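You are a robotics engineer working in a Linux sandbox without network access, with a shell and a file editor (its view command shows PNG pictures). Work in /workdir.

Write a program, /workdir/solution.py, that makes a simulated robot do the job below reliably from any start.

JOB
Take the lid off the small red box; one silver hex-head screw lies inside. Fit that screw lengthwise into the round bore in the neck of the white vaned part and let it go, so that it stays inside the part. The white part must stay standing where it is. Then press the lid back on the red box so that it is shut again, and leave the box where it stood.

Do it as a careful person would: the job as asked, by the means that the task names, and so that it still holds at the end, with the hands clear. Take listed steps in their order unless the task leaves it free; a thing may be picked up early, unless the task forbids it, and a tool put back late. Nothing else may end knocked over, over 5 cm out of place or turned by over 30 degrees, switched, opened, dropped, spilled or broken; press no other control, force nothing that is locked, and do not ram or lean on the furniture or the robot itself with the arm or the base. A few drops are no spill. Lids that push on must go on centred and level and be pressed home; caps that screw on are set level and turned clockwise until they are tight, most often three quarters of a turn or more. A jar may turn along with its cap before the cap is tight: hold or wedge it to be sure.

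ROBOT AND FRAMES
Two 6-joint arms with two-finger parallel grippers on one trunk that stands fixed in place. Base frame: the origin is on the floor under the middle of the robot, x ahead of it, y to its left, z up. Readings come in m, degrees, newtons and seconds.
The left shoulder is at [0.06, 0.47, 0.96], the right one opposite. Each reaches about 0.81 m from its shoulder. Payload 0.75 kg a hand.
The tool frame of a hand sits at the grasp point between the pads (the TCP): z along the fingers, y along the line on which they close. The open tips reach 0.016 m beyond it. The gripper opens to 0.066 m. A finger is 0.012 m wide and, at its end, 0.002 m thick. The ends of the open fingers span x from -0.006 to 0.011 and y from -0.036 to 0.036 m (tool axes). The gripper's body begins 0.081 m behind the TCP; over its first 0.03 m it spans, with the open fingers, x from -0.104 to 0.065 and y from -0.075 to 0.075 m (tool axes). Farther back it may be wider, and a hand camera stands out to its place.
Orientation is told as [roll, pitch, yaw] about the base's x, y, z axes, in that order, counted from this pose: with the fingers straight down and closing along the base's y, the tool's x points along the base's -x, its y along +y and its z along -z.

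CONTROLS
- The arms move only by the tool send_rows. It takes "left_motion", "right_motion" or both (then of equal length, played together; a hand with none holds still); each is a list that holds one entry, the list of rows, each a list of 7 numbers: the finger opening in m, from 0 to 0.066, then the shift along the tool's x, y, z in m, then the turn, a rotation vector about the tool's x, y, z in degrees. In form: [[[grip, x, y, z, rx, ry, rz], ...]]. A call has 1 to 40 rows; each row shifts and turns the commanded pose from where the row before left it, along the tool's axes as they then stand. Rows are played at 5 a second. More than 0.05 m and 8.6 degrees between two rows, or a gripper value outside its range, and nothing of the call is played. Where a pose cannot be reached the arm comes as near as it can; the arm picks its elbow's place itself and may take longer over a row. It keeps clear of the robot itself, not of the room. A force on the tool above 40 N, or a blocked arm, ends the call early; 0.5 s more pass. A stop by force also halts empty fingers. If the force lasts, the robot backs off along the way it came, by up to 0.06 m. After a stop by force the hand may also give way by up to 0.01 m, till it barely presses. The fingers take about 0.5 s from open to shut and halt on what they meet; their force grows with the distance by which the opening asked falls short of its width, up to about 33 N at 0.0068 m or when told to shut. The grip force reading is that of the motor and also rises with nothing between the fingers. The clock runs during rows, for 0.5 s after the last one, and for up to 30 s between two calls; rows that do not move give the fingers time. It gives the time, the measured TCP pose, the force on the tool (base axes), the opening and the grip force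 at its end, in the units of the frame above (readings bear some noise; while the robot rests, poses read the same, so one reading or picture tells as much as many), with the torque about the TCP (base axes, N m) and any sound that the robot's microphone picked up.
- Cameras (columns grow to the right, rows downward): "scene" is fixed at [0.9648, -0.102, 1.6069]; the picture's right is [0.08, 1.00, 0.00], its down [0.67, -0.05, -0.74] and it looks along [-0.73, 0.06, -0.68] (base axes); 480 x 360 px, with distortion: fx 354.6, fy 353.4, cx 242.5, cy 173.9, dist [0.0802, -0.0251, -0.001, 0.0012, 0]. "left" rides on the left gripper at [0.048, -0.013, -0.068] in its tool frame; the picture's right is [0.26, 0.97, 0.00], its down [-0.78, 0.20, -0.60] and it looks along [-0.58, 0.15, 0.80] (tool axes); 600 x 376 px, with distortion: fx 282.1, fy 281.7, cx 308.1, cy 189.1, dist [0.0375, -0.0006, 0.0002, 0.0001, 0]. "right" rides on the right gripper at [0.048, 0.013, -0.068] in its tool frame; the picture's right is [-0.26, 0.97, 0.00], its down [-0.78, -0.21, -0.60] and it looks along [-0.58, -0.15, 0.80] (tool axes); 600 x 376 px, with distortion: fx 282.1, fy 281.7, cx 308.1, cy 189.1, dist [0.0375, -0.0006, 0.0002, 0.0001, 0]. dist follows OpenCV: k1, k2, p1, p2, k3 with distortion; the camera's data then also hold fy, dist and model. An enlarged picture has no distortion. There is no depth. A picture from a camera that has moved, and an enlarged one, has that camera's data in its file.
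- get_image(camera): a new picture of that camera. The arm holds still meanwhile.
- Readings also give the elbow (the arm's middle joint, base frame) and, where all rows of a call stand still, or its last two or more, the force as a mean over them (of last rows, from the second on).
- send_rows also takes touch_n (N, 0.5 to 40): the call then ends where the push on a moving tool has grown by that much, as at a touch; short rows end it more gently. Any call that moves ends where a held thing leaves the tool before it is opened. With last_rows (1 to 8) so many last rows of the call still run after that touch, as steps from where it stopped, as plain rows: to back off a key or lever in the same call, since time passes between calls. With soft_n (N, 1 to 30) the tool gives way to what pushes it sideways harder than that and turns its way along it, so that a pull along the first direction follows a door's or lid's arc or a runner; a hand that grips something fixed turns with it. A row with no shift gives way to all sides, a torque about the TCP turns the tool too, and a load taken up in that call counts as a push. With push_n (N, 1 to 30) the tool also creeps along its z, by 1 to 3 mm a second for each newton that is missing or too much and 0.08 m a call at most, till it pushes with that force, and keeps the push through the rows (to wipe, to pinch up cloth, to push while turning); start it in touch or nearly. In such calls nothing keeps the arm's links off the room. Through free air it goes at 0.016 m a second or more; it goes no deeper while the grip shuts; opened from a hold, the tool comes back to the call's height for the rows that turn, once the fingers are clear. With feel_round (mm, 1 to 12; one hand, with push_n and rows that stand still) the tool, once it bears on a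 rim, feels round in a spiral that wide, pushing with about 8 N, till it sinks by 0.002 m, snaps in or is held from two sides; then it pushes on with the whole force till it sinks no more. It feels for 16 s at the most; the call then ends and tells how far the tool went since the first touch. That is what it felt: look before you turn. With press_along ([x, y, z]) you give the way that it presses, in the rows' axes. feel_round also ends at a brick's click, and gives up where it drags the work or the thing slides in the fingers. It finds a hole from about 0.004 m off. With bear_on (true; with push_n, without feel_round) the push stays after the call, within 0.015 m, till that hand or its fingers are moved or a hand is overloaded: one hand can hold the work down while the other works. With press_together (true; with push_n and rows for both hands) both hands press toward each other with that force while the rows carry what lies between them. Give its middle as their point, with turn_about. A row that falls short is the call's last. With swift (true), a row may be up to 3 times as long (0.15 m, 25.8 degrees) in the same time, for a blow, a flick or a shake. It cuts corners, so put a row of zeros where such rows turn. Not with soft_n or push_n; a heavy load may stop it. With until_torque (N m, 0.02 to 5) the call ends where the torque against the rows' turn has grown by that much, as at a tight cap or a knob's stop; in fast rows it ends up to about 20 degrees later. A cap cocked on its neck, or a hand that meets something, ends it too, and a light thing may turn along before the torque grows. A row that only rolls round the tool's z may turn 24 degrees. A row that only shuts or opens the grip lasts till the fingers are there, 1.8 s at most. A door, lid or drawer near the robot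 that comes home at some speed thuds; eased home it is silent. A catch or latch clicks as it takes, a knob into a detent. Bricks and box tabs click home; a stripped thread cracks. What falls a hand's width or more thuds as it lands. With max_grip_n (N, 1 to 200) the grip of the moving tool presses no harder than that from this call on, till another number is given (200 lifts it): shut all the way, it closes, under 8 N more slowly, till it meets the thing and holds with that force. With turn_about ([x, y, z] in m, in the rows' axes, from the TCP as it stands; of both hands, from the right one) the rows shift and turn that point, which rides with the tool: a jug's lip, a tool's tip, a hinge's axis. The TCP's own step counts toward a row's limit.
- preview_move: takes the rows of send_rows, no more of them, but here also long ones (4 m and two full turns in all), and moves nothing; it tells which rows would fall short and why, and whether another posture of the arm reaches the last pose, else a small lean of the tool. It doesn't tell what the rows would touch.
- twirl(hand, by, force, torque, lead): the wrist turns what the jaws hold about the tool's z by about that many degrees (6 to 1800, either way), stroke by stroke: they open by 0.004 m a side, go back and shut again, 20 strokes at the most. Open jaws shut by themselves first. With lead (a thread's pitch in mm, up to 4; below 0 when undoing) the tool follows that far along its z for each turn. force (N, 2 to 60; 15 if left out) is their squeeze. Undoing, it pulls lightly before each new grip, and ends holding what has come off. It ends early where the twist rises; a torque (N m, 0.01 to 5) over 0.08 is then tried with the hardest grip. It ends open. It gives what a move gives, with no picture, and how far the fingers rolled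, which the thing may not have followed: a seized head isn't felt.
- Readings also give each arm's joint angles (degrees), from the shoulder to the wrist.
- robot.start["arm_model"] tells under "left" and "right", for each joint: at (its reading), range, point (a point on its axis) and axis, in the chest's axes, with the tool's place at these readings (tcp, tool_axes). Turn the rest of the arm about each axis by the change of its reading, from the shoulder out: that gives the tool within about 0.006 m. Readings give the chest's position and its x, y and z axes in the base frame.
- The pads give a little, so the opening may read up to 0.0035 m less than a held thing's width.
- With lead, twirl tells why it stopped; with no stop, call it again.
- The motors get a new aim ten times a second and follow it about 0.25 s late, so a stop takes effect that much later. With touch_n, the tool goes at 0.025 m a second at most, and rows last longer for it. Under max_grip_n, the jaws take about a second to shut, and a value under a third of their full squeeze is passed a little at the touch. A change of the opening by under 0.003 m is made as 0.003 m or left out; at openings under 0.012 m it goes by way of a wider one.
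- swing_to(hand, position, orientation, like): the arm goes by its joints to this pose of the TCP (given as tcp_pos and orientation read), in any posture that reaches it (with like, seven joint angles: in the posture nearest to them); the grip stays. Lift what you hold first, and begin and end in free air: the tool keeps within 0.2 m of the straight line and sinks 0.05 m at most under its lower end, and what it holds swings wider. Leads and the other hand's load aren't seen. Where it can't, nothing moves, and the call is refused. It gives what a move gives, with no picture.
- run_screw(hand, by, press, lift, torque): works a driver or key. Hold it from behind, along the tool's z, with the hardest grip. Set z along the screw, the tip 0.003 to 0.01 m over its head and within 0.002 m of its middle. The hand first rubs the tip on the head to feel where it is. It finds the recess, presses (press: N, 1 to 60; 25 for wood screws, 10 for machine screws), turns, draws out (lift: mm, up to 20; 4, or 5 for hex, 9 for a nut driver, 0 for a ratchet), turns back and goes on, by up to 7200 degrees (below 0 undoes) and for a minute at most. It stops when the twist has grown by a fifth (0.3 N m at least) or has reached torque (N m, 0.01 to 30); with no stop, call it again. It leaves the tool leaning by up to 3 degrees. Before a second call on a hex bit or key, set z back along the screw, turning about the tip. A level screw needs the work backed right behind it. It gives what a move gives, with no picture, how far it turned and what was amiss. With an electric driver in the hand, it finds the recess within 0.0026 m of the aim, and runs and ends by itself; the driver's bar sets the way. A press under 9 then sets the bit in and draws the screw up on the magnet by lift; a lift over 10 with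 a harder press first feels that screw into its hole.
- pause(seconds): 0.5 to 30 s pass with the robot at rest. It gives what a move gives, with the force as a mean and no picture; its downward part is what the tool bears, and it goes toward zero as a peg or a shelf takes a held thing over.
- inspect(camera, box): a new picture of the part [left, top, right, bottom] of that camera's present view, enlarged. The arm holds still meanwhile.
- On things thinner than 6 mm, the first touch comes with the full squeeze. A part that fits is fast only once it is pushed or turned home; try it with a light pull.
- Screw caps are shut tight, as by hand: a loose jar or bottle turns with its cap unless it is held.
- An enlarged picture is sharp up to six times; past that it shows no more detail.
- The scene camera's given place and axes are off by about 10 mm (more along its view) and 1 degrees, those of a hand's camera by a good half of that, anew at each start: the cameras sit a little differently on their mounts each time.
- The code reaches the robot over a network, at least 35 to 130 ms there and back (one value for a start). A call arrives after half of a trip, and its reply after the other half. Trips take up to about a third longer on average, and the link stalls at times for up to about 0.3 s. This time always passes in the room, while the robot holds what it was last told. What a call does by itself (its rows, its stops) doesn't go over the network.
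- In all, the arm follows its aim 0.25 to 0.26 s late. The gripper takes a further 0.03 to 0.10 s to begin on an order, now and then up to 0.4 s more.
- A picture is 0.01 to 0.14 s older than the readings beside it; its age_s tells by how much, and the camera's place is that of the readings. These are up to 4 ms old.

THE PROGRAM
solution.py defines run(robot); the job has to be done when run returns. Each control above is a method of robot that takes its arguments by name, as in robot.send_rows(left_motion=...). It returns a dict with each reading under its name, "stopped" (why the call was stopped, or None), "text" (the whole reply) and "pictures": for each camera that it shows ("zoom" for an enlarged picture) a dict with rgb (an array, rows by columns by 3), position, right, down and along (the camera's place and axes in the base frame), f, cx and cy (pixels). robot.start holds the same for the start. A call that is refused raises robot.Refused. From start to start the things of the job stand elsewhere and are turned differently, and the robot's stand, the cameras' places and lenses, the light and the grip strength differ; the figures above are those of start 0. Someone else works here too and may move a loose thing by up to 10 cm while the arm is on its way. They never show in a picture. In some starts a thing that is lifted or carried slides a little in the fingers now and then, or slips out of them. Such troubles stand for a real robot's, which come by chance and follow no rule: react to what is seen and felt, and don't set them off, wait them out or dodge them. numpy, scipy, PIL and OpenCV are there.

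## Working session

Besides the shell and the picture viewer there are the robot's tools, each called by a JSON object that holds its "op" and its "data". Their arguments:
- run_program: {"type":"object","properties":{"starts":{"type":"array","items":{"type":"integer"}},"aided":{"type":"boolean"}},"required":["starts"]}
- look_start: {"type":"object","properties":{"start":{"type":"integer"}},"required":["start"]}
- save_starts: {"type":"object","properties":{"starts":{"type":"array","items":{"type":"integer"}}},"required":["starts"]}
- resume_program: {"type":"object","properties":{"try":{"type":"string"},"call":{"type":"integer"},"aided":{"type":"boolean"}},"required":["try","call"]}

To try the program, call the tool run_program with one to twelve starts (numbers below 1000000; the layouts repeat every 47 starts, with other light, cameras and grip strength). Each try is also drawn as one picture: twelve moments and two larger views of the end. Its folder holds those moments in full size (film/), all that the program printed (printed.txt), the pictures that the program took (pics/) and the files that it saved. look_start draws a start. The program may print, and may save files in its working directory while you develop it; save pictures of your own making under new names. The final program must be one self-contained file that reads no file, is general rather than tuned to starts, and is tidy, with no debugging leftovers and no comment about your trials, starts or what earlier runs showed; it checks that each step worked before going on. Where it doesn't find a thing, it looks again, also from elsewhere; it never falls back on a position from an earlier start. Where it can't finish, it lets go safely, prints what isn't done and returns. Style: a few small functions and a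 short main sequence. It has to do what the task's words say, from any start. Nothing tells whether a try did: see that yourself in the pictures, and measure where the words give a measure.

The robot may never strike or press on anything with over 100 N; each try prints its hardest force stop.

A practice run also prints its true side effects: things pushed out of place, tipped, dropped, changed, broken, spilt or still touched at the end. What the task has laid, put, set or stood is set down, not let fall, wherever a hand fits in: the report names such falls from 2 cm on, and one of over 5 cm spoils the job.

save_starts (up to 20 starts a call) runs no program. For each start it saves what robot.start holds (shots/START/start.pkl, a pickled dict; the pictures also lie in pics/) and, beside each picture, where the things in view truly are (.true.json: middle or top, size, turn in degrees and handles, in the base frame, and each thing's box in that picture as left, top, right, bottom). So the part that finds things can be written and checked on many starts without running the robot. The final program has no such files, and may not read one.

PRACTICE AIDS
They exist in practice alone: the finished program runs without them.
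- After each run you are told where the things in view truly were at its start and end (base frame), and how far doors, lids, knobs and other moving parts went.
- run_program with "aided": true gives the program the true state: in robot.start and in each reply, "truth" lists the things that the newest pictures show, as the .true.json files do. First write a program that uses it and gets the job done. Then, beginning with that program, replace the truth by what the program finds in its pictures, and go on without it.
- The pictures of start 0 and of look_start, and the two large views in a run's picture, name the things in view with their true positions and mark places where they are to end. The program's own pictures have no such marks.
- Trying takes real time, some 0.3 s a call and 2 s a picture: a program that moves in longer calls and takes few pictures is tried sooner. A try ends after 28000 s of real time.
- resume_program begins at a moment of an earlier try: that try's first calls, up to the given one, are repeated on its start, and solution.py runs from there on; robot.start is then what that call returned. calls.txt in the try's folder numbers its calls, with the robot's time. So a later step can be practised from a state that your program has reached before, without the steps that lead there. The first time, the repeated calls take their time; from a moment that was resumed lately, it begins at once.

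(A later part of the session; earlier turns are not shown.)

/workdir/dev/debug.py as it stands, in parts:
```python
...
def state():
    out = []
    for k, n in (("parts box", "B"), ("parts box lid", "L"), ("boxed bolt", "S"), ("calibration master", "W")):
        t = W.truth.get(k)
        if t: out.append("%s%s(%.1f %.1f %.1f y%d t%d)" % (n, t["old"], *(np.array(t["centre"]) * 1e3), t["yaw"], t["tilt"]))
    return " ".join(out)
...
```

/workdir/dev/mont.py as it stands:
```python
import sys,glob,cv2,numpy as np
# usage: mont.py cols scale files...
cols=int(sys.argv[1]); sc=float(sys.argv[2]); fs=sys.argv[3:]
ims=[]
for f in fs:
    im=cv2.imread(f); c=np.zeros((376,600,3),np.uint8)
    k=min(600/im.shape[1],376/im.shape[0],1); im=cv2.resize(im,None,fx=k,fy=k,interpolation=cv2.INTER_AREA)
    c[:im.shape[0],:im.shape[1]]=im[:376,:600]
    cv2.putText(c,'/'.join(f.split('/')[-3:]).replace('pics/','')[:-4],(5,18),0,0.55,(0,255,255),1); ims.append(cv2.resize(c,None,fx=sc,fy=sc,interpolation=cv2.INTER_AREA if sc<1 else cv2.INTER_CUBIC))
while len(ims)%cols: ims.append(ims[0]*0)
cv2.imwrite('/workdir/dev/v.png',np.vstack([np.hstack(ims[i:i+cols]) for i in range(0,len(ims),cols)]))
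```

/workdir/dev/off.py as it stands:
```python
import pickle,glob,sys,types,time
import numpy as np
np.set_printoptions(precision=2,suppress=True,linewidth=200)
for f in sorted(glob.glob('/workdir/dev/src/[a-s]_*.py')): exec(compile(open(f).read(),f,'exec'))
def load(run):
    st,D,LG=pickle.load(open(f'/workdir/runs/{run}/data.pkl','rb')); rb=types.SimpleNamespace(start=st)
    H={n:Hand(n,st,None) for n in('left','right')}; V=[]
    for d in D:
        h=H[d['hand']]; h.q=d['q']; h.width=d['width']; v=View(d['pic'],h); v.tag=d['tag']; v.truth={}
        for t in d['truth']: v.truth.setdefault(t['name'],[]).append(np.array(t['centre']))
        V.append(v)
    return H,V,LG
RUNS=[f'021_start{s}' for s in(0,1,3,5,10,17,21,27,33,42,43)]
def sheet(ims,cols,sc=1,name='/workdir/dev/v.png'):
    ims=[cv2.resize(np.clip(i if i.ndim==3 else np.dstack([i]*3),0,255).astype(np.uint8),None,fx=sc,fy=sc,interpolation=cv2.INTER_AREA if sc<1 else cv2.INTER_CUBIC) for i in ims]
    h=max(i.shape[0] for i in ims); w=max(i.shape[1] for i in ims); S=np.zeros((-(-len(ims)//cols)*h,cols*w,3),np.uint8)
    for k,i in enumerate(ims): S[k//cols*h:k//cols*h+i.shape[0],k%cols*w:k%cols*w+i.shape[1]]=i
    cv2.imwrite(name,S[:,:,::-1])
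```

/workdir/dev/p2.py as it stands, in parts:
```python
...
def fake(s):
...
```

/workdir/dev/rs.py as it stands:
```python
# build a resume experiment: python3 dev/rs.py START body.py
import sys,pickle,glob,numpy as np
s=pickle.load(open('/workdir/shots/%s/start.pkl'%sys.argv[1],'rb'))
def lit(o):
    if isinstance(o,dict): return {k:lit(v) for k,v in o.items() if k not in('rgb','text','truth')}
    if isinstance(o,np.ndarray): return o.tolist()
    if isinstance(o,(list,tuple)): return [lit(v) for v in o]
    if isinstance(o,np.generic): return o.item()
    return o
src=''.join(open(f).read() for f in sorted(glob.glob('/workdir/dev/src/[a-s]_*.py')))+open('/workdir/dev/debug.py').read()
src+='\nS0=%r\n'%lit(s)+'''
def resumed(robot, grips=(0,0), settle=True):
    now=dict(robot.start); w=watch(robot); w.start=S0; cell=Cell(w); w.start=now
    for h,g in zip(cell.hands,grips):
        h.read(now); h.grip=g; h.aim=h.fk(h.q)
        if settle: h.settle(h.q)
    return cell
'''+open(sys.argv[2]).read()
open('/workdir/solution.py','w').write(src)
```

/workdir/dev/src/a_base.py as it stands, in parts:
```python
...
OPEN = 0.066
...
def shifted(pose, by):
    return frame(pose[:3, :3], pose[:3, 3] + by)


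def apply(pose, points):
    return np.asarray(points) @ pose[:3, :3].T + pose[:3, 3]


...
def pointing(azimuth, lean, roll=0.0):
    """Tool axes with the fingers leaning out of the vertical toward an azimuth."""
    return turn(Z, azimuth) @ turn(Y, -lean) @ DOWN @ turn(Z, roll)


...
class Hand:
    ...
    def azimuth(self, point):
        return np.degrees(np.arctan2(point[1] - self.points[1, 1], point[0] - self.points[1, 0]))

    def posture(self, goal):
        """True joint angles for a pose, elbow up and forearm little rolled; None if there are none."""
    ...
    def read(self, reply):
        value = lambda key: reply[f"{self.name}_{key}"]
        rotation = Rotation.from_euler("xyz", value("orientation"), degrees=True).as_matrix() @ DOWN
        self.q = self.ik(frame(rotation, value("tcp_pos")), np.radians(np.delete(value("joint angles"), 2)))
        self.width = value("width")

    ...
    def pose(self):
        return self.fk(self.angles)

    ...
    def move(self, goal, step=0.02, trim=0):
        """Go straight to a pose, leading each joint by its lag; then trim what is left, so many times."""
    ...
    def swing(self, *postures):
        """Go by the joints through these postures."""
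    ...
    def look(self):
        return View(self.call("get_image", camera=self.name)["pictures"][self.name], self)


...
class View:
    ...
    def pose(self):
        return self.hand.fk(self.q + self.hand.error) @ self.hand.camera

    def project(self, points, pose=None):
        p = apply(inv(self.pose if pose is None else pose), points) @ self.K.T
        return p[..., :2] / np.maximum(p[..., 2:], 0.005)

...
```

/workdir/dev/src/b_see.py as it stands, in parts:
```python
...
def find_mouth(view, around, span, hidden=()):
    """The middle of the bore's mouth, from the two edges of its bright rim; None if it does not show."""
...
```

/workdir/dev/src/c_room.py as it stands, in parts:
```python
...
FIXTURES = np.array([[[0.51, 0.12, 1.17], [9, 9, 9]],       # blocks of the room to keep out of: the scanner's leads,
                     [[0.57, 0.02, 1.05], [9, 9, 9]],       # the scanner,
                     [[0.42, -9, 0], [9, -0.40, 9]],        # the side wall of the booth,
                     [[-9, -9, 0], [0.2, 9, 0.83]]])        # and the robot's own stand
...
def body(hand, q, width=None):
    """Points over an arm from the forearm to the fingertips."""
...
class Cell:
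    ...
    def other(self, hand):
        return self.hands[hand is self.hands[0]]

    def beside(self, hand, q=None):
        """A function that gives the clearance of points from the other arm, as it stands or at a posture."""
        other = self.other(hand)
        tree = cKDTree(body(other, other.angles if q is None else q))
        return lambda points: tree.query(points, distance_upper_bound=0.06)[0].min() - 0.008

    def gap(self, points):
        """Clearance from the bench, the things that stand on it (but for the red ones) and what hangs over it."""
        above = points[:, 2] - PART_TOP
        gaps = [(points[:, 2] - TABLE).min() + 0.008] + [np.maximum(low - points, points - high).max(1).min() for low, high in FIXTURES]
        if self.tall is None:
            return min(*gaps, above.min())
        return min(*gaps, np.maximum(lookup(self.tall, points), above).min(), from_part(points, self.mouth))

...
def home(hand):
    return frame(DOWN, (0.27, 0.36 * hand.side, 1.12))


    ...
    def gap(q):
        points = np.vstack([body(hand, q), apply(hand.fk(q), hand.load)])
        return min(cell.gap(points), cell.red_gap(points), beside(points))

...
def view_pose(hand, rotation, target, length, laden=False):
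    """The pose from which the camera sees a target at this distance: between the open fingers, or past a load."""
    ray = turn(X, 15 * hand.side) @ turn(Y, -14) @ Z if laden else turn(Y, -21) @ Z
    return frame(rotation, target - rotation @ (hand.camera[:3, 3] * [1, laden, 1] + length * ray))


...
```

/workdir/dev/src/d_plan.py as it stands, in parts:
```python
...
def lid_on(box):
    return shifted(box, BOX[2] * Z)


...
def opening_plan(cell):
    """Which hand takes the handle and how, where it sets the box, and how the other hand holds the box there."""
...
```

{"op": "run_program", "data": {"starts": [0,1,2,3,5,6], "aided": true}}

```text
start 0: the program ran to its end; ended at 162 s after 57 calls; force stops 0; side effects: red box/cap is still touched; picture: runs/092_start0/film.png
truly, at the start (base frame, m): parts box middle [0.43, 0.073, 0.802], turned -90.0 degrees; calibration master middle [0.367, 0.327, 0.86], turned 79.0 degrees; parts box lid middle [0.43, 0.073, 0.835], turned -90.0 degrees; wing nut middle [0.37, 0.423, 0.79], turned -90.0 degrees
truly, at the end (base frame, m): parts box middle [0.449, 0.073, 0.803], turned -92.0 degrees; calibration master middle [0.367, 0.327, 0.86], turned 79.0 degrees; parts box lid middle [0.448, 0.073, 0.836], turned -92.0 degrees; swirler casting middle [0.62, 0.055, 0.86], turned -170.0 degrees; swirler casting middle [0.61, -0.085, 0.86], turned 170.0 degrees; wing nut middle [0.37, 0.423, 0.79], turned -90.0 degrees; blue component rack middle [0.785, -0.135, 0.83], turned -90.0 degrees
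 44 calibrated 9 1.35 [ 0.9 -0.8  0.3 -1.7  0.2  2.4] [-2.  -0.1 -0.3  3.3  3.8  0.2]
 44    mouth [362.8 327.8 941.6] 0.3 0.89
 44 done survey B(430.0 73.0 802.0 y-90 t0) L(430.0 73.0 835.0 y-90 t0) W(367.0 327.0 860.0 y79 t0)
 44 plan left [0. 0.] 0 [ 38.5  46.   87.6 -86.5 -43.5 115. ]
 46   located box left [-18.4  -3.1] 1.5 [-0.2 -0.   0.2  3.5  1.9  0. ] ('off', array([-18.1,  -3.8]))
 51   at handle [0.3 0.1 3.4]
 53   gripped 0.0489 B(430.0 71.0 803.0 y-90 t0) L(430.0 71.0 836.0 y-90 t0) W(367.0 327.0 860.0 y79 t0)
Not done: take_lid_off the right hand has no clear way
cpu 8 sim 162.3 calls 57

start 1: the program ran to its end; ended at 345 s after 153 calls; force stops 0; side effects: none; picture: runs/092_start1/film.png
truly, at the start (base frame, m): parts box middle [0.38, -0.11, 0.802], turned -90.0 degrees; calibration master middle [0.433, 0.131, 0.86], turned 160.0 degrees; parts box lid middle [0.38, -0.11, 0.835], turned -90.0 degrees; wing nut middle [0.32, 0.24, 0.79], turned -90.0 degrees; swirler casting middle [0.56, -0.135, 0.86], turned 170.0 degrees; swirler casting middle [0.57, 0.005, 0.86], turned -170.0 degrees
truly, at the end (base frame, m): parts box middle [0.379, -0.107, 0.802], turned -89.0 degrees; calibration master middle [0.433, 0.133, 0.86], turned 159.0 degrees; wing nut middle [0.32, 0.24, 0.79], turned -90.0 degrees; parts box lid middle [0.379, -0.107, 0.835], turned -89.0 degrees
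133.0 860.0 y159 t0)
 85 done take_lid_off B(357.0 -118.0 802.0 y-88 t0) L(365.0 -245.0 790.0 y-89 t0) W(433.0 133.0 860.0 y159 t0)
 89    streak 0.0534 0.0008 89
 89    streak 0.06 0.0086 773
 89    streak 0.0438 0.0151 542
 89 screw [-0.6 12.6] -2.8 B(357.0 -118.0 802.0 y-88 t0) L(365.0 -245.0 790.0 y-89 t0) S(357.0 -107.0 793.0 y-89 t0) W(433.0 133.0 860.0 y159 t0)
 91   located box right [25.2 12.2] 0.0 [ 0.  -0.2 -0.   0.4  0.5  0.1] ('off', array([-0.2, -1.6]))
 99   at screw right [0.9 0.3 1.9] B(357.0 -120.0 802.0 y-89 t0) L(365.0 -245.0 790.0 y-89 t0) S(357.0 -109.0 793.0 y-89 t0) W(433.0 133.0 860.0 y159 t0)
102   gripped 0.0085 B(357.0 -120.0 802.0 y-89 t0) L(365.0 -245.0 790.0 y-89 t0) S(356.0 -108.0 793.0 y-91 t0) W(433.0 133.0 860.0 y159 t0)
106    mouth [438.  130.3 942.6] 0.16 0.38
108    mouth [438.3 128.8 943.4] 0.79 0.7
111    mouth [435.  129.3 942.7] 0.67 0.56
114   over bore [435.  129.3 942.7] B(357.0 -120.0 802.0 y-89 t0) L(365.0 -245.0 790.0 y-89 t0) S(429.0 135.0 985.0 y-73 t91) W(433.0 133.0 860.0 y159 t0)
117   in bore 0.0085 B(357.0 -120.0 802.0 y-89 t0) L(365.0 -245.0 790.0 y-89 t0) S(431.0 134.0 959.0 y-63 t91) W(433.0 133.0 860.0 y159 t0)
120   released B(357.0 -120.0 802.0 y-89 t0) L(365.0 -245.0 790.0 y-89 t0) S(432.0 129.0 834.0 y-64 t94) W(433.0 133.0 860.0 y159 t0)
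125 done fit_screw B(357.0 -120.0 802.0 y-89 t0) L(365.0 -245.0 790.0 y-89 t0) S(432.0 129.0 834.0 y-64 t94) W(433.0 133.0 860.0 y159 t0)
127   located box right [ 2.3 -2.4] -0.4 [ 0.1 -0.4 -0.1  0.2  0.5 -0. ] ('off', array([ 2.2, -2.1]))
129   located lid right [12.9  2.8] -0.2 [ 0.  -0.3 -0.1 -0.5 -0.  -0. ] ('off', array([ 4.7, -4.1]))
134   at handle [1.3 1.2 1.3]
136   gripped 0.049 B(357.0 -120.0 802.0 y-89 t0) L(366.0 -244.0 790.0 y-89 t0) S~(432.0 129.0 834.0 y-64 t94) W(433.0 133.0 860.0 y159 t0)
138 held lid [-2.  -0.1 -0.6] [-0.2 -0.3 -0.3] [0.1 0.1 0.2]
142   over box [0.5 1.4 4.6] B(358.0 -118.0 802.0 y-88 t0) L(358.0 -117.0 837.0 y-89 t0) S~(432.0 129.0 834.0 y-64 t94) W(433.0 133.0 860.0 y159 t0)
   TEXT 143 heard: snap
144   press 4 B(358.0 -117.0 802.0 y-88 t0) L(358.0 -118.0 835.0 y-88 t0) S~(432.0 129.0 834.0 y-64 t94) W(433.0 133.0 860.0 y159 t0)
153 end B(379.0 -107.0 802.0 y-89 t0) L(379.0 -107.0 835.0 y-89 t0) S~(432.0 129.0 834.0 y-64 t94) W(433.0 133.0 860.0 y159 t0)
153 done press_lid_on B(379.0 -107.0 802.0 y-89 t0) L(379.0 -107.0 835.0 y-89 t0) S~(432.0 129.0 834.0 y-64 t94) W(433.0 133.0 860.0 y159 t0)
cpu 15 sim 344.6 calls 153

start 2: the program ran to its end; ended at 182 s after 59 calls; force stops 0; side effects: red box/cap is still touched; picture: runs/092_start2/film.png
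truly, at the start (base frame, m): parts box middle [0.43, 0.11, 0.802], turned -90.0 degrees; calibration master middle [0.466, 0.252, 0.86], turned -6.0 degrees; green data cable middle [0.604, 0.341, 1.241]; data plug middle [0.6, 0.276, 1.226], turned -120.0 degrees; grey trigger cable middle [0.604, 0.332, 1.27]; black link cable middle [0.657, 0.439, 1.161]; trigger plug middle [0.609, 0.281, 1.268], turned -120.0 degrees; camera box data socket middle [0.629, 0.259, 1.226], slid to -0.0 (shut 0.0, open 0.0); camera box trigger socket middle [0.637, 0.265, 1.268], slid to 0.0 (shut 0.0, open 0.0); wing nut middle [0.37, 0.46, 0.79], turned -90.0 degrees; black scanner lead middle [0.712, 0.497, 0.937]; spray can button middle [0.605, 0.665, 0.927], slid to -0.0 (shut 0.0, open 0.004); scanner box middle [0.755, 0.292, 1.23], turned -120.0 degrees; parts box lid middle [0.43, 0.11, 0.835], turned -90.0 degrees; matting spray can middle [0.605, 0.665, 0.848], turned -90.0 degrees
truly, at the end (base frame, m): parts box middle [0.43, 0.109, 0.803], turned -90.0 degrees; calibration master middle [0.466, 0.252, 0.86], turned -6.0 degrees; parts box lid middle [0.43, 0.109, 0.835], turned -90.0 degrees; swirler casting middle [0.62, 0.005, 0.86], turned -170.0 degrees; swirler casting middle [0.61, -0.135, 0.86], turned 170.0 degrees; wing nut middle [0.37, 0.46, 0.79], turned -90.0 degrees; data plug middle [0.6, 0.276, 1.226], turned -120.0 degrees
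truly, parts that move: camera box data socket slides from 0 (shut) to 0 (open) mm: -0 at the start, -0 to -0 on the way, -0 at the end; camera box trigger socket slides from 0 (shut) to 0 (open) mm: 0 at the start, 0 to 0 on the way, 0 at the end; spray can button slides from 0 (shut) to 4 (open) mm: -0 at the start, -0 to -0 on the way, -0 at the end
 46 calibrated 9 1.13 [-1.6 -0.8  0.7  4.2 -1.9  2.5] [-1.1 -0.2  0.5  0.1  1.1 -1.7]
 46    mouth [466.1 251.  940.8] 0.36 0.88
 46 done survey B(430.0 110.0 802.0 y-90 t0) L(430.0 110.0 835.0 y-90 t0) W(466.0 252.0 860.0 y-6 t0)
 46 plan left [0. 0.] 0 [ 41.2  50.1  78.6  89.9  41.5 -58. ]
 48    no mouth 0.09
 50    mouth [468.6 252.2 939.9] 0.45 0.74
 52   located box left [ 0.2 -1.4] 0.5 [-0.1  0.1 -0.   0.4 -0.3 -0. ] ('off', array([ 6.3, -3.3]))
 57   at handle [ 0.7 -0.3  1.5]
 59   gripped 0.0488 B(430.0 109.0 803.0 y-90 t0) L(430.0 109.0 835.0 y-90 t0) W(466.0 252.0 860.0 y-6 t0)
Not done: take_lid_off the right hand has no clear way
cpu 9 sim 182.4 calls 59

start 3: the program ran to its end; ended at 97 s after 34 calls; force stops 0; side effects: none; picture: runs/092_start3/film.png
truly, at the start (base frame, m): parts box middle [0.48, -0.289, 0.802], turned -90.0 degrees; calibration master middle [0.512, 0.006, 0.86], turned -34.0 degrees; parts box lid middle [0.48, -0.289, 0.835], turned -90.0 degrees; green data cable middle [0.654, 0.291, 1.241]; grey trigger cable middle [0.654, 0.282, 1.27]; data plug middle [0.65, 0.226, 1.226], turned -120.0 degrees; trigger plug middle [0.659, 0.231, 1.268], turned -120.0 degrees
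truly, at the end (base frame, m): parts box middle [0.48, -0.289, 0.802], turned -90.0 degrees; calibration master middle [0.512, 0.006, 0.86], turned -34.0 degrees; parts box lid middle [0.48, -0.289, 0.835], turned -90.0 degrees; green data cable middle [0.654, 0.291, 1.241]; swirler casting middle [0.66, -0.185, 0.86], turned 170.0 degrees; data plug middle [0.65, 0.226, 1.226], turned -120.0 degrees; grey trigger cable middle [0.654, 0.282, 1.27]; trigger plug middle [0.659, 0.231, 1.268], turned -120.0 degrees
truly, parts that move: camera box data socket slides from 0 (shut) to 0 (open) mm: -0 at the start, -0 to -0 on the way, -0 at the end; camera box trigger socket slides from 0 (shut) to 0 (open) mm: 0 at the start, 0 to 0 on the way, 0 at the end
Not done: survey the right hand has no clear way
cpu 4 sim 96.7 calls 34

start 5: the program ran to its end; ended at 182 s after 57 calls; force stops 0; side effects: red box/cap is still touched; picture: runs/092_start5/film.png
truly, at the start (base frame, m): parts box middle [0.43, 0.116, 0.802], turned -90.0 degrees; calibration master middle [0.376, 0.307, 0.86], turned 61.0 degrees; data plug middle [0.6, 0.326, 1.226], turned -120.0 degrees; trigger plug middle [0.609, 0.331, 1.268], turned -120.0 degrees; camera box data socket middle [0.629, 0.309, 1.226], slid to -0.0 (shut 0.0, open 0.0); camera box trigger socket middle [0.637, 0.315, 1.268], slid to 0.0 (shut 0.0, open 0.0); wing nut middle [0.37, 0.466, 0.79], turned -90.0 degrees; parts box lid middle [0.43, 0.116, 0.835], turned -90.0 degrees; scanner box middle [0.755, 0.342, 1.23], turned -120.0 degrees; black scanner lead middle [0.712, 0.547, 0.937]; batch card middle [0.6, -0.67, 0.891], turned -85.0 degrees
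truly, at the end (base frame, m): parts box middle [0.431, 0.115, 0.803], turned -90.0 degrees; calibration master middle [0.376, 0.307, 0.86], turned 61.0 degrees; parts box lid middle [0.431, 0.115, 0.836], turned -90.0 degrees; swirler casting middle [0.62, 0.055, 0.86], turned -170.0 degrees; swirler casting middle [0.61, -0.085, 0.86], turned 170.0 degrees; blue component rack middle [0.785, -0.135, 0.83], turned -90.0 degrees
truly, parts that move: camera box data socket slides from 0 (shut) to 0 (open) mm: -0 at the start, -0 to -0 on the way, -0 at the end; camera box trigger socket slides from 0 (shut) to 0 (open) mm: 0 at the start, 0 to 0 on the way, 0 at the end
 46 calibrated 10 1.53 [-2.8 -0.7  0.7  2.9 -0.   0.4] [ 2.2  0.5 -0.8 -4.  -4.  -0.4]
 46    mouth [376.8 314.5 940.2] 0.28 0.98
 46 done survey B(430.0 116.0 802.0 y-90 t0) L(430.0 116.0 835.0 y-90 t0) W(376.0 307.0 860.0 y61 t0)
 46 plan left [0. 0.] 1 [ 41.9  53.3  72.   85.5  42.3 -52.7]
 48    mouth [377.4 315.5 938.7] 0.28 0.69
 50   located box left [-2.   0.1] 0.4 [ 0.  -0.1  0.1  0.5  0.2 -0. ] ('off', array([7.5, 8.8]))
 55   at handle [ 0.4 -0.3  1.3]
 57   gripped 0.0488 B(431.0 115.0 803.0 y-90 t0) L(431.0 115.0 836.0 y-90 t0) W(376.0 307.0 860.0 y61 t0)
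Not done: take_lid_off the right hand has no clear way
cpu 9 sim 182.2 calls 57

start 6: the program ran to its end; ended at 234 s after 79 calls; force stops 0; side effects: red box/cap is still touched; picture: runs/092_start6/film.png
truly, at the start (base frame, m): parts box middle [0.43, -0.024, 0.802], turned -90.0 degrees; calibration master middle [0.465, 0.121, 0.86], turned -125.0 degrees; parts box lid middle [0.43, -0.024, 0.835], turned -90.0 degrees; data plug middle [0.6, 0.176, 1.226], turned -120.0 degrees; green data cable middle [0.604, 0.241, 1.241]; wing nut middle [0.37, 0.326, 0.79], turned -90.0 degrees; swirler casting middle [0.62, -0.095, 0.86], turned -170.0 degrees
truly, at the end (base frame, m): parts box middle [0.416, 0.003, 0.802], turned -93.0 degrees; boxed bolt middle [0.417, 0.017, 0.793], turned -93.0 degrees; calibration master middle [0.444, 0.205, 0.86], turned -124.0 degrees; parts box lid middle [0.329, 0.037, 0.79], turned -91.0 degrees; swirler casting middle [0.62, -0.095, 0.86], turned -170.0 degrees; swirler casting middle [0.61, -0.235, 0.86], turned 170.0 degrees
truly, parts that move: spray can button slides from 0 (shut) to 4 (open) mm: -0 at the start, -0 to -0 on the way, -0 at the end
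 46 calibrated 10 2.58 [ 0.9  0.1  0.5 -3.6 -2.4 -2.4] [-0.5 -0.2 -0.2  1.1 -0.3 -3.3]
 46    mouth [469.2 125.6 938.6] 0.46 0.92
 46 done survey B(430.0 -24.0 802.0 y-90 t0) L~(430.0 -24.0 835.0 y-90 t0) W(444.0 205.0 860.0 y-124 t0)
 46 plan left [0. 0.] 0 [ 28.3  40.2 100.7 -87.8 -50.9 105.6]
 48    mouth [451.1 210.  937.2] 0.28 0.77
Not done: take_lid_off the white part has been moved
 48 plan left [0. 0.] 0 [ 28.3  40.2 100.7 -87.8 -50.9 105.6]
 50   located box left [ 4.  -0.5] -0.6 [ 0.   0.1 -0.1 -0.4 -0.3  0.1] ('off', array([9.9, 2.9]))
 55   at handle [ 0.1 -0.1  1.2]
 57   gripped 0.049 B(430.0 -25.0 803.0 y-90 t0) L(430.0 -25.0 835.0 y-90 t0) W(444.0 205.0 860.0 y-124 t0)
 60   located box right [-5.2  0.3] 0.1 [-0.  -0.2  0.4 -0.2 -0.1  1.4] ('off', array([4.6, 4.2]))
 66   pry from [ -0.7 -55.6  34.7] B(434.0 -18.0 805.0 y-89 t1) L(434.0 -18.0 838.0 y-89 t1) W(444.0 205.0 860.0 y-124 t0)
   TEXT 67 heard: pop
 67   pry 4 rel [-3.6 11.3 -7.5] A [-2.6 -5.5  7.5] B(434.0 -12.0 802.0 y-90 t0) L(431.0 -24.0 846.0 y-90 t0) W(444.0 205.0 860.0 y-124 t0)
 69   backed B(434.0 -12.0 802.0 y-90 t0) L(431.0 -24.0 846.0 y-90 t0) W(444.0 205.0 860.0 y-124 t0)
 72   lifted B(434.0 -12.0 802.0 y-90 t0) L(431.0 -24.0 863.0 y-90 t1) W(444.0 205.0 860.0 y-124 t0)
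 76 held lid [-0.6  0.1 -7.9] [ 0.3 -0.5  0.2] [0.1 0.1 0.2]
   TEXT 79 stopped in row 6 (left hand): the held thing left the tool; the commanded pose is now the measured one
Not done: take_lid_off stopped in row 6 (left hand): the held thing left the tool; the commanded pose is now the measured one
cpu 10 sim 233.8 calls 79
```

View /workdir/runs/092_start1/film.png

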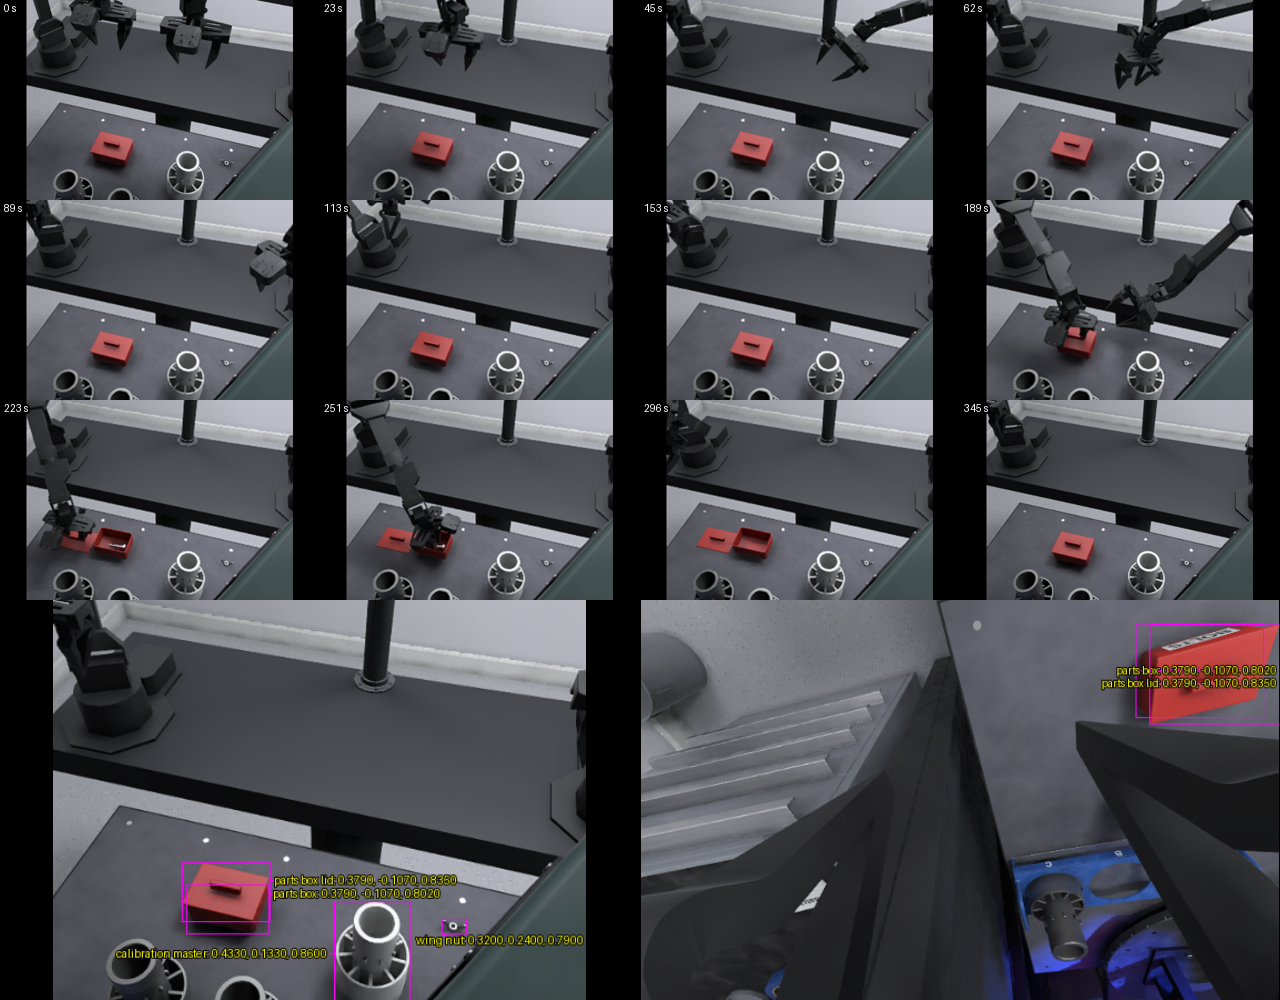

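```bash
cd /workdir; ls runs/092_start1/pics/*.png | tail -16 | tr '\n' ' '; grep -E "pry|pop|backed|lifted|held|laid" runs/092_start1/printed.txt | cut -c1-200; cat shots/1/pics/*scene*.true.json | head -c 1500
```

```text
runs/092_start1/pics/091_left.png runs/092_start1/pics/101_right.png runs/092_start1/pics/110_right.png runs/092_start1/pics/113_right.png runs/092_start1/pics/115_right.png runs/092_start1/pics/120_right.png runs/092_start1/pics/124_right.png runs/092_start1/pics/129_right.png runs/092_start1/pics/131_right.png runs/092_start1/pics/134_right.png runs/092_start1/pics/137_right.png runs/092_start1/pics/142_right.png runs/092_start1/pics/145_right.png runs/092_start1/pics/155_right.png runs/092_start1/pics/158_right.png runs/092_start1/pics/167_right.png  68   pry from [-0.1 57.  34.4] B(355.0 -111.0 806.0 y-89 t0) L(355.0 -111.0 839.0 y-89 t0) W(433.0 131.0 860.0 y160 t0)
 69   pry 4 rel [ 0.2 -0.3 -0.2] A [ 1.1 -0.8  0.4] B(357.0 -112.0 806.0 y-89 t0) L(357.0 -112.0 839.0 y-89 t0) W(433.0 131.0 860.0 y160 t0)
   TEXT 70 heard: pop
 70   pry 6 rel [ 0.7 -9.  -1.3] A [0.3 2.  4. ] B(357.0 -118.0 802.0 y-88 t0) L(356.0 -109.0 843.0 y-89 t1) W(433.0 131.0 860.0 y160 t0)
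 72   backed B(357.0 -118.0 802.0 y-88 t0) L(356.0 -109.0 844.0 y-89 t1) W(433.0 131.0 860.0 y160 t0)
 75   lifted B(357.0 -118.0 802.0 y-88 t0) L(356.0 -107.0 867.0 y-89 t1) W(433.0 131.0 860.0 y160 t0)
 79 held lid [-2.9 -0.9  0.8] [ 1.8 -2.4  2.2] [0.2 0.5 3.2]
 82   lid laid B(357.0 -118.0 802.0 y-88 t0) L(364.0 -246.0 791.0 y-89 t1) W(433.0 133.0 860.0 y159 t0)
138 held lid [-2.  -0.1 -0.6] [-0.2 -0.3 -0.3] [0.1 0.1 0.2]
{"time_s": 0.0, "things": [{"name": "parts box", "centre": [0.38, -0.11, 0.802], "size": [0.11, 0.075, 0.045], "yaw": -90.0, "tilt": 0, "foot_top_z": [0.78, 0.825], "box": [118, 256, 192, 300]}, {"name": "calibration master", "centre": [0.433, 0.131, 0.86], "size": [0.1, 0.1, 0.16], "yaw": 160.0, "tilt": 0, "foot_top_z": [0.78, 0.94], "box": [253, 271, 320, 362]}, {"name": "parts box lid", "centre": [0.38, -0.11, 0.835], "size": [0.114, 0.079, 0.02], "yaw": -90.0, "tilt": 0, "foot_top_z": [0.825, 0.845], "box": [114, 236, 193, 290]}, {"name": "wing nut", "centre": [0.32, 0.24, 0.79], "size": [0.038, 0.012, 0.019], "yaw": -90.0, "tilt": 0, "foot_top_z": [0.78, 0.799], "box": [350, 287, 372, 300]}, {"name": "swirler casting", "centre": [0.56, -0.135, 0.86], "size": [0.1, 0.1, 0.16], "yaw": 170.0, "tilt": 0, "foot_top_z": [0.78, 0.94], "box": [47, 305, 130, 364]}, {"name": "swirler casting", "centre": [0.57, 0.005, 0.86], "size": [0.1, 0.1, 0.16], "yaw": -170.0, "tilt": 0, "foot_top_z": [0.78, 0.94], "box": [145, 338, 205, 362]}]}
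```

```bash
cd /workdir; python3 dev/mont.py 3 0.85 runs/092_start1/pics/{091_left,110_right,120_right,124_right,129_right,131_right,134_right,137_right,142_right,145_right,155_right,167_right}.png; cat runs/092_start1/pics/145_right.true.json 2>/dev/null | head -c 600; grep -l "goal" -r runs/092_start1 | head
```

```text
runs/092_start1/solution.py
```

View /workdir/dev/v.png

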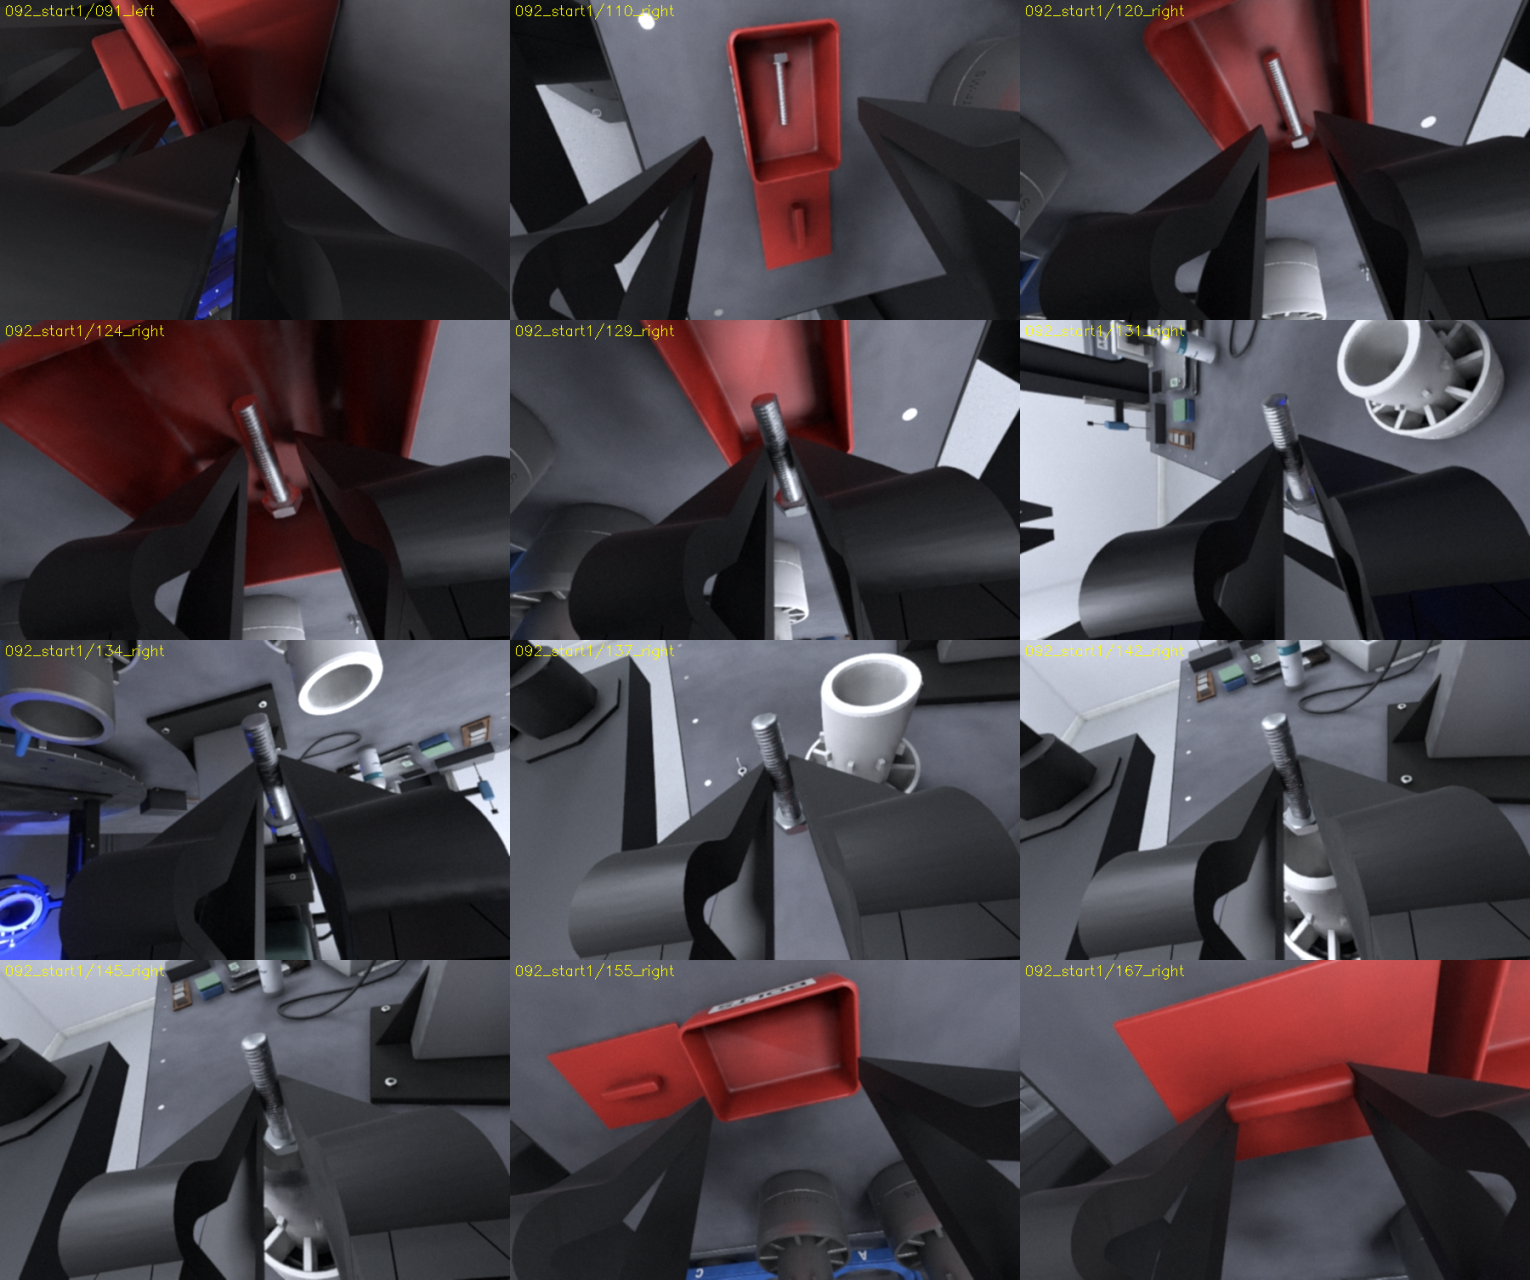

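```bash
cd /workdir; cat > dev/t.py <<'E'
def run(robot):
    cell=resumed(robot,(OPEN,OPEN)); L,R=cell.hands
    L.error=L.usual_error=np.zeros(6)
    m=np.array([0.433,0.133,0.94])
    for d in (0.16,):
        p=view_pose(L,pointing(L.azimuth(m),-21),m,d)
        q=L.posture(p); print(q)
        L.swing(q); v=L.look()
        for k in range(2):
            mm=find_mouth(v,m,0.05); print(mm)
            L.move(shifted(L.pose,(mm-v.pose[:3,3])*[1,1,0]),trim=1); v=L.look()
        c=v.project(mm[None])[0]
        W.inspect(camera='left',box=[int(c[0]-70),int(c[1]-60),int(c[0]+70),int(c[1]+60)])
        print(state())
E
python3 dev/rs.py 1 dev/t.py
```

```text
(no output)
```

{"op": "resume_program", "data": {"try": "092_start1", "call": 153, "aided": true}}

```text
start 1: the program crashed; ended at 346 s after 2 calls; force stops 0; side effects: none; picture: runs/093_start1/film.png
truly, at the start (base frame, m): parts box middle [0.38, -0.11, 0.802], turned -90.0 degrees; calibration master middle [0.433, 0.131, 0.86], turned 160.0 degrees; parts box lid middle [0.38, -0.11, 0.835], turned -90.0 degrees; wing nut middle [0.32, 0.24, 0.79], turned -90.0 degrees; swirler casting middle [0.56, -0.135, 0.86], turned 170.0 degrees; swirler casting middle [0.57, 0.005, 0.86], turned -170.0 degrees
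truly, at the end (base frame, m): parts box middle [0.379, -0.107, 0.802], turned -89.0 degrees; calibration master middle [0.433, 0.133, 0.86], turned 159.0 degrees; wing nut middle [0.32, 0.24, 0.79], turned -90.0 degrees; parts box lid middle [0.379, -0.107, 0.835], turned -89.0 degrees
None
Traceback (most recent call last):
  File "solution.py", line 1254, in run
    L.swing(q); v=L.look()
    ~~~~~~~^^^
  File "solution.py", line 229, in swing
    for q in np.array(postures) - self.error:
             ~~~~~~~~~~~~~~~~~~~^~~~~~~~~~~~
TypeError: unsupported operand type(s) for -: 'NoneType' and 'float'
```

```bash
cd /workdir; rm dev/v.png; python3 dev/mont.py 2 1 runs/093_start1/pics/*.png
```

```text
[ WARN:0@0.011] global loadsave.cpp:275 findDecoder imread_('runs/093_start1/pics/*.png'): can't open/read file: check file path/integrity
Traceback (most recent call last):
  File "/workdir/dev/mont.py", line 7, in <module>
    k=min(600/im.shape[1],376/im.shape[0],1); im=cv2.resize(im,None,fx=k,fy=k,interpolation=cv2.INTER_AREA)
              ^^^^^^^^
AttributeError: 'NoneType' object has no attribute 'shape'
```

View /workdir/dev/v.png

```text
The path /workdir/dev/v.png does not exist. Please provide a valid path.
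```

```bash
cd /workdir; sed -i 's/pointing(L.azimuth(m),-21)/pointing(L.azimuth(m),21,150)/' dev/t.py; python3 dev/rs.py 1 dev/t.py
```

```text
(no output)
```

{"op": "resume_program", "data": {"try": "092_start1", "call": 153, "aided": true}}

```text
start 1: the program ran to its end; ended at 360 s after 12 calls; force stops 0; side effects: none; picture: runs/094_start1/film.png
truly, at the start (base frame, m): parts box middle [0.38, -0.11, 0.802], turned -90.0 degrees; calibration master middle [0.433, 0.131, 0.86], turned 160.0 degrees; parts box lid middle [0.38, -0.11, 0.835], turned -90.0 degrees; wing nut middle [0.32, 0.24, 0.79], turned -90.0 degrees; swirler casting middle [0.56, -0.135, 0.86], turned 170.0 degrees; swirler casting middle [0.57, 0.005, 0.86], turned -170.0 degrees
truly, at the end (base frame, m): parts box middle [0.379, -0.107, 0.802], turned -89.0 degrees; boxed bolt middle [0.432, 0.129, 0.834], turned -64.0 degrees; calibration master middle [0.433, 0.133, 0.86], turned 159.0 degrees; swirler casting middle [0.57, 0.005, 0.86], turned -170.0 degrees; wing nut middle [0.32, 0.24, 0.79], turned -90.0 degrees; parts box lid middle [0.379, -0.107, 0.835], turned -89.0 degrees; swirler casting middle [0.56, -0.135, 0.86], turned 170.0 degrees; scanner box middle [0.705, 0.291, 1.23], turned -120.0 degrees
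[ 0.7  0.2  1.5  0.   1.1 -2.6]
  5    mouth [432.2 142.8 943.3] 0.38 0.64
[0.4 0.1 0.9]
  8    mouth [430.8 144.9 942.9] 0.38 0.52
[0.4 0.1 0.9]
   TEXT 12 3.18 times; it has an f, cx and cy of its own
B(379.0 -107.0 802.0 y-89 t0) L(379.0 -107.0 835.0 y-89 t0) S(432.0 129.0 834.0 y-64 t94) W(433.0 133.0 860.0 y159 t0)
```

```bash
cd /workdir; python3 dev/mont.py 2 1 $(ls runs/094_start1/pics/*.png | tail -2)
```

```text
(no output)
```

View /workdir/dev/v.png

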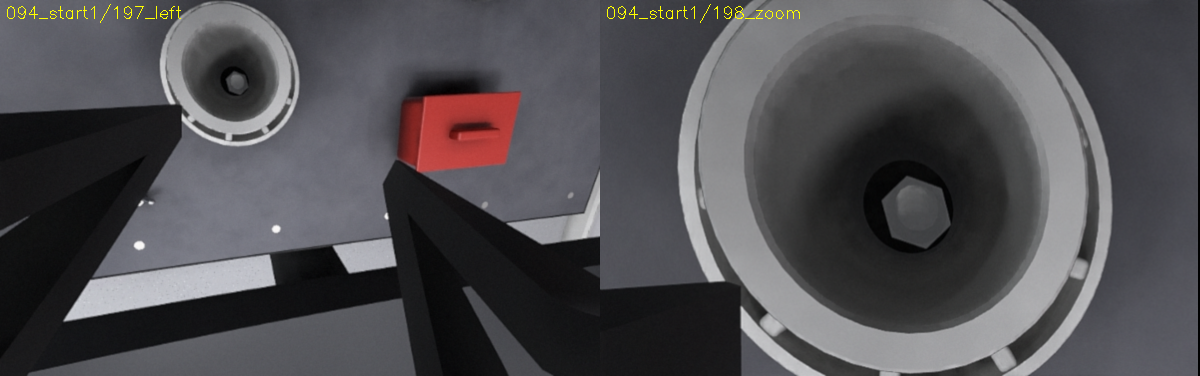

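View /workdir/start0/pics/000_scene.png

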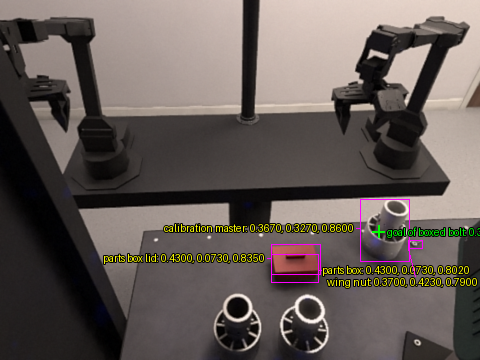

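```bash
cd /workdir; cat > /tmp/a.py <<'E'
exec(open('/workdir/dev/p2.py').read().split("if __name__")[0])
c=fake(2)
for h in c.hands: h.q=h.posture(home(h))
A,grip,stand,(push,inw)=opening_plan(c); B=c.other(A); A.q=A.posture(lid_on(stand)@grip)
g=B.posture(view_pose(B,(stand@push)[:3,:3],apply(stand,0.035*Z),0.22)); print(np.degrees(B.q),np.degrees(g))
for q in np.linspace(B.q,g,12):
    p=body(B,q); print([round(np.maximum(l-p,p-h).max(1).min(),3) for l,h in FIXTURES], round(c.gap(p),3), round(c.beside(B)(p),3))
E
python3 /tmp/a.py
```

```text
[ 27.59 -21.95 100.55   0.02 101.45  27.55] [ 38.78  35.99  98.01 -86.21 -43.64 114.38]
[np.float64(0.405), np.float64(0.305), np.float64(0.045), np.float64(0.274)] 0.045 inf
[np.float64(0.39), np.float64(0.29), np.float64(0.016), np.float64(0.254)] 0.016 inf
[np.float64(0.374), np.float64(0.274), np.float64(0.024), np.float64(0.24)] 0.024 inf
[np.float64(0.355), np.float64(0.255), np.float64(0.013), np.float64(0.236)] 0.013 inf
[np.float64(0.332), np.float64(0.232), np.float64(0.032), np.float64(0.237)] 0.032 inf
[np.float64(0.303), np.float64(0.203), np.float64(0.061), np.float64(0.224)] 0.061 inf
[np.float64(0.27), np.float64(0.17), np.float64(0.082), np.float64(0.235)] 0.076 inf
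[np.float64(0.237), np.float64(0.137), np.float64(0.083), np.float64(0.226)] 0.05 inf
[np.float64(0.191), np.float64(0.091), np.float64(0.083), np.float64(0.204)] 0.017 inf
[np.float64(0.17), np.float64(0.075), np.float64(0.09), np.float64(0.183)] 0.02 inf
[np.float64(0.175), np.float64(0.111), np.float64(0.095), np.float64(0.166)] 0.043 0.028
[np.float64(0.192), np.float64(0.089), np.float64(0.094), np.float64(0.132)] 0.051 0.035
```

```bash
cd /workdir; cat dev/lk.py; python3 dev/mont.py 2 1 $(ls runs/092_start0/pics/*left.png | tail -2)
```

```text
def note(*a): print(*a)
exec(open('/workdir/dev/off.py').read())
def looks(run):
    run=glob.glob(f'/workdir/runs/{run}')[0]
    st,P=pickle.load(open(run+'/looks.pkl','rb')); c=Cell(types.SimpleNamespace(start=st)); out={}
    def get(n):
        d=[p for p in P if p['n']==n][0]; h=[h for h in c.hands if h.name==d['hand']][0]
        h.q,h.width,h.error,h.usual_error,h.camera=d['q'],d['width'],d['error'],d['usual'],d['camera']
        v=View(d['pic'],h); v.truth=d['truth']; v.n=n; return v
    return c,get,[p['n'] for p in P]
def lab(v,im=None):
    im=np.ascontiguousarray(np.clip(v.rgb if im is None else im,0,255).astype(np.uint8)); cv2.putText(im,f'{v.n} {v.hand.name}',(5,20),0,.7,(255,255,0),2); return im
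if __name__=='__main__':
    c,get,ns=looks(sys.argv[1]); print(ns)
    sel=[n for n in ns if int(sys.argv[2])<=n<=int(sys.argv[3])]
    sheet([lab(get(n)) for n in sel],3,float(sys.argv[4]) if len(sys.argv)>4 else .75)
```

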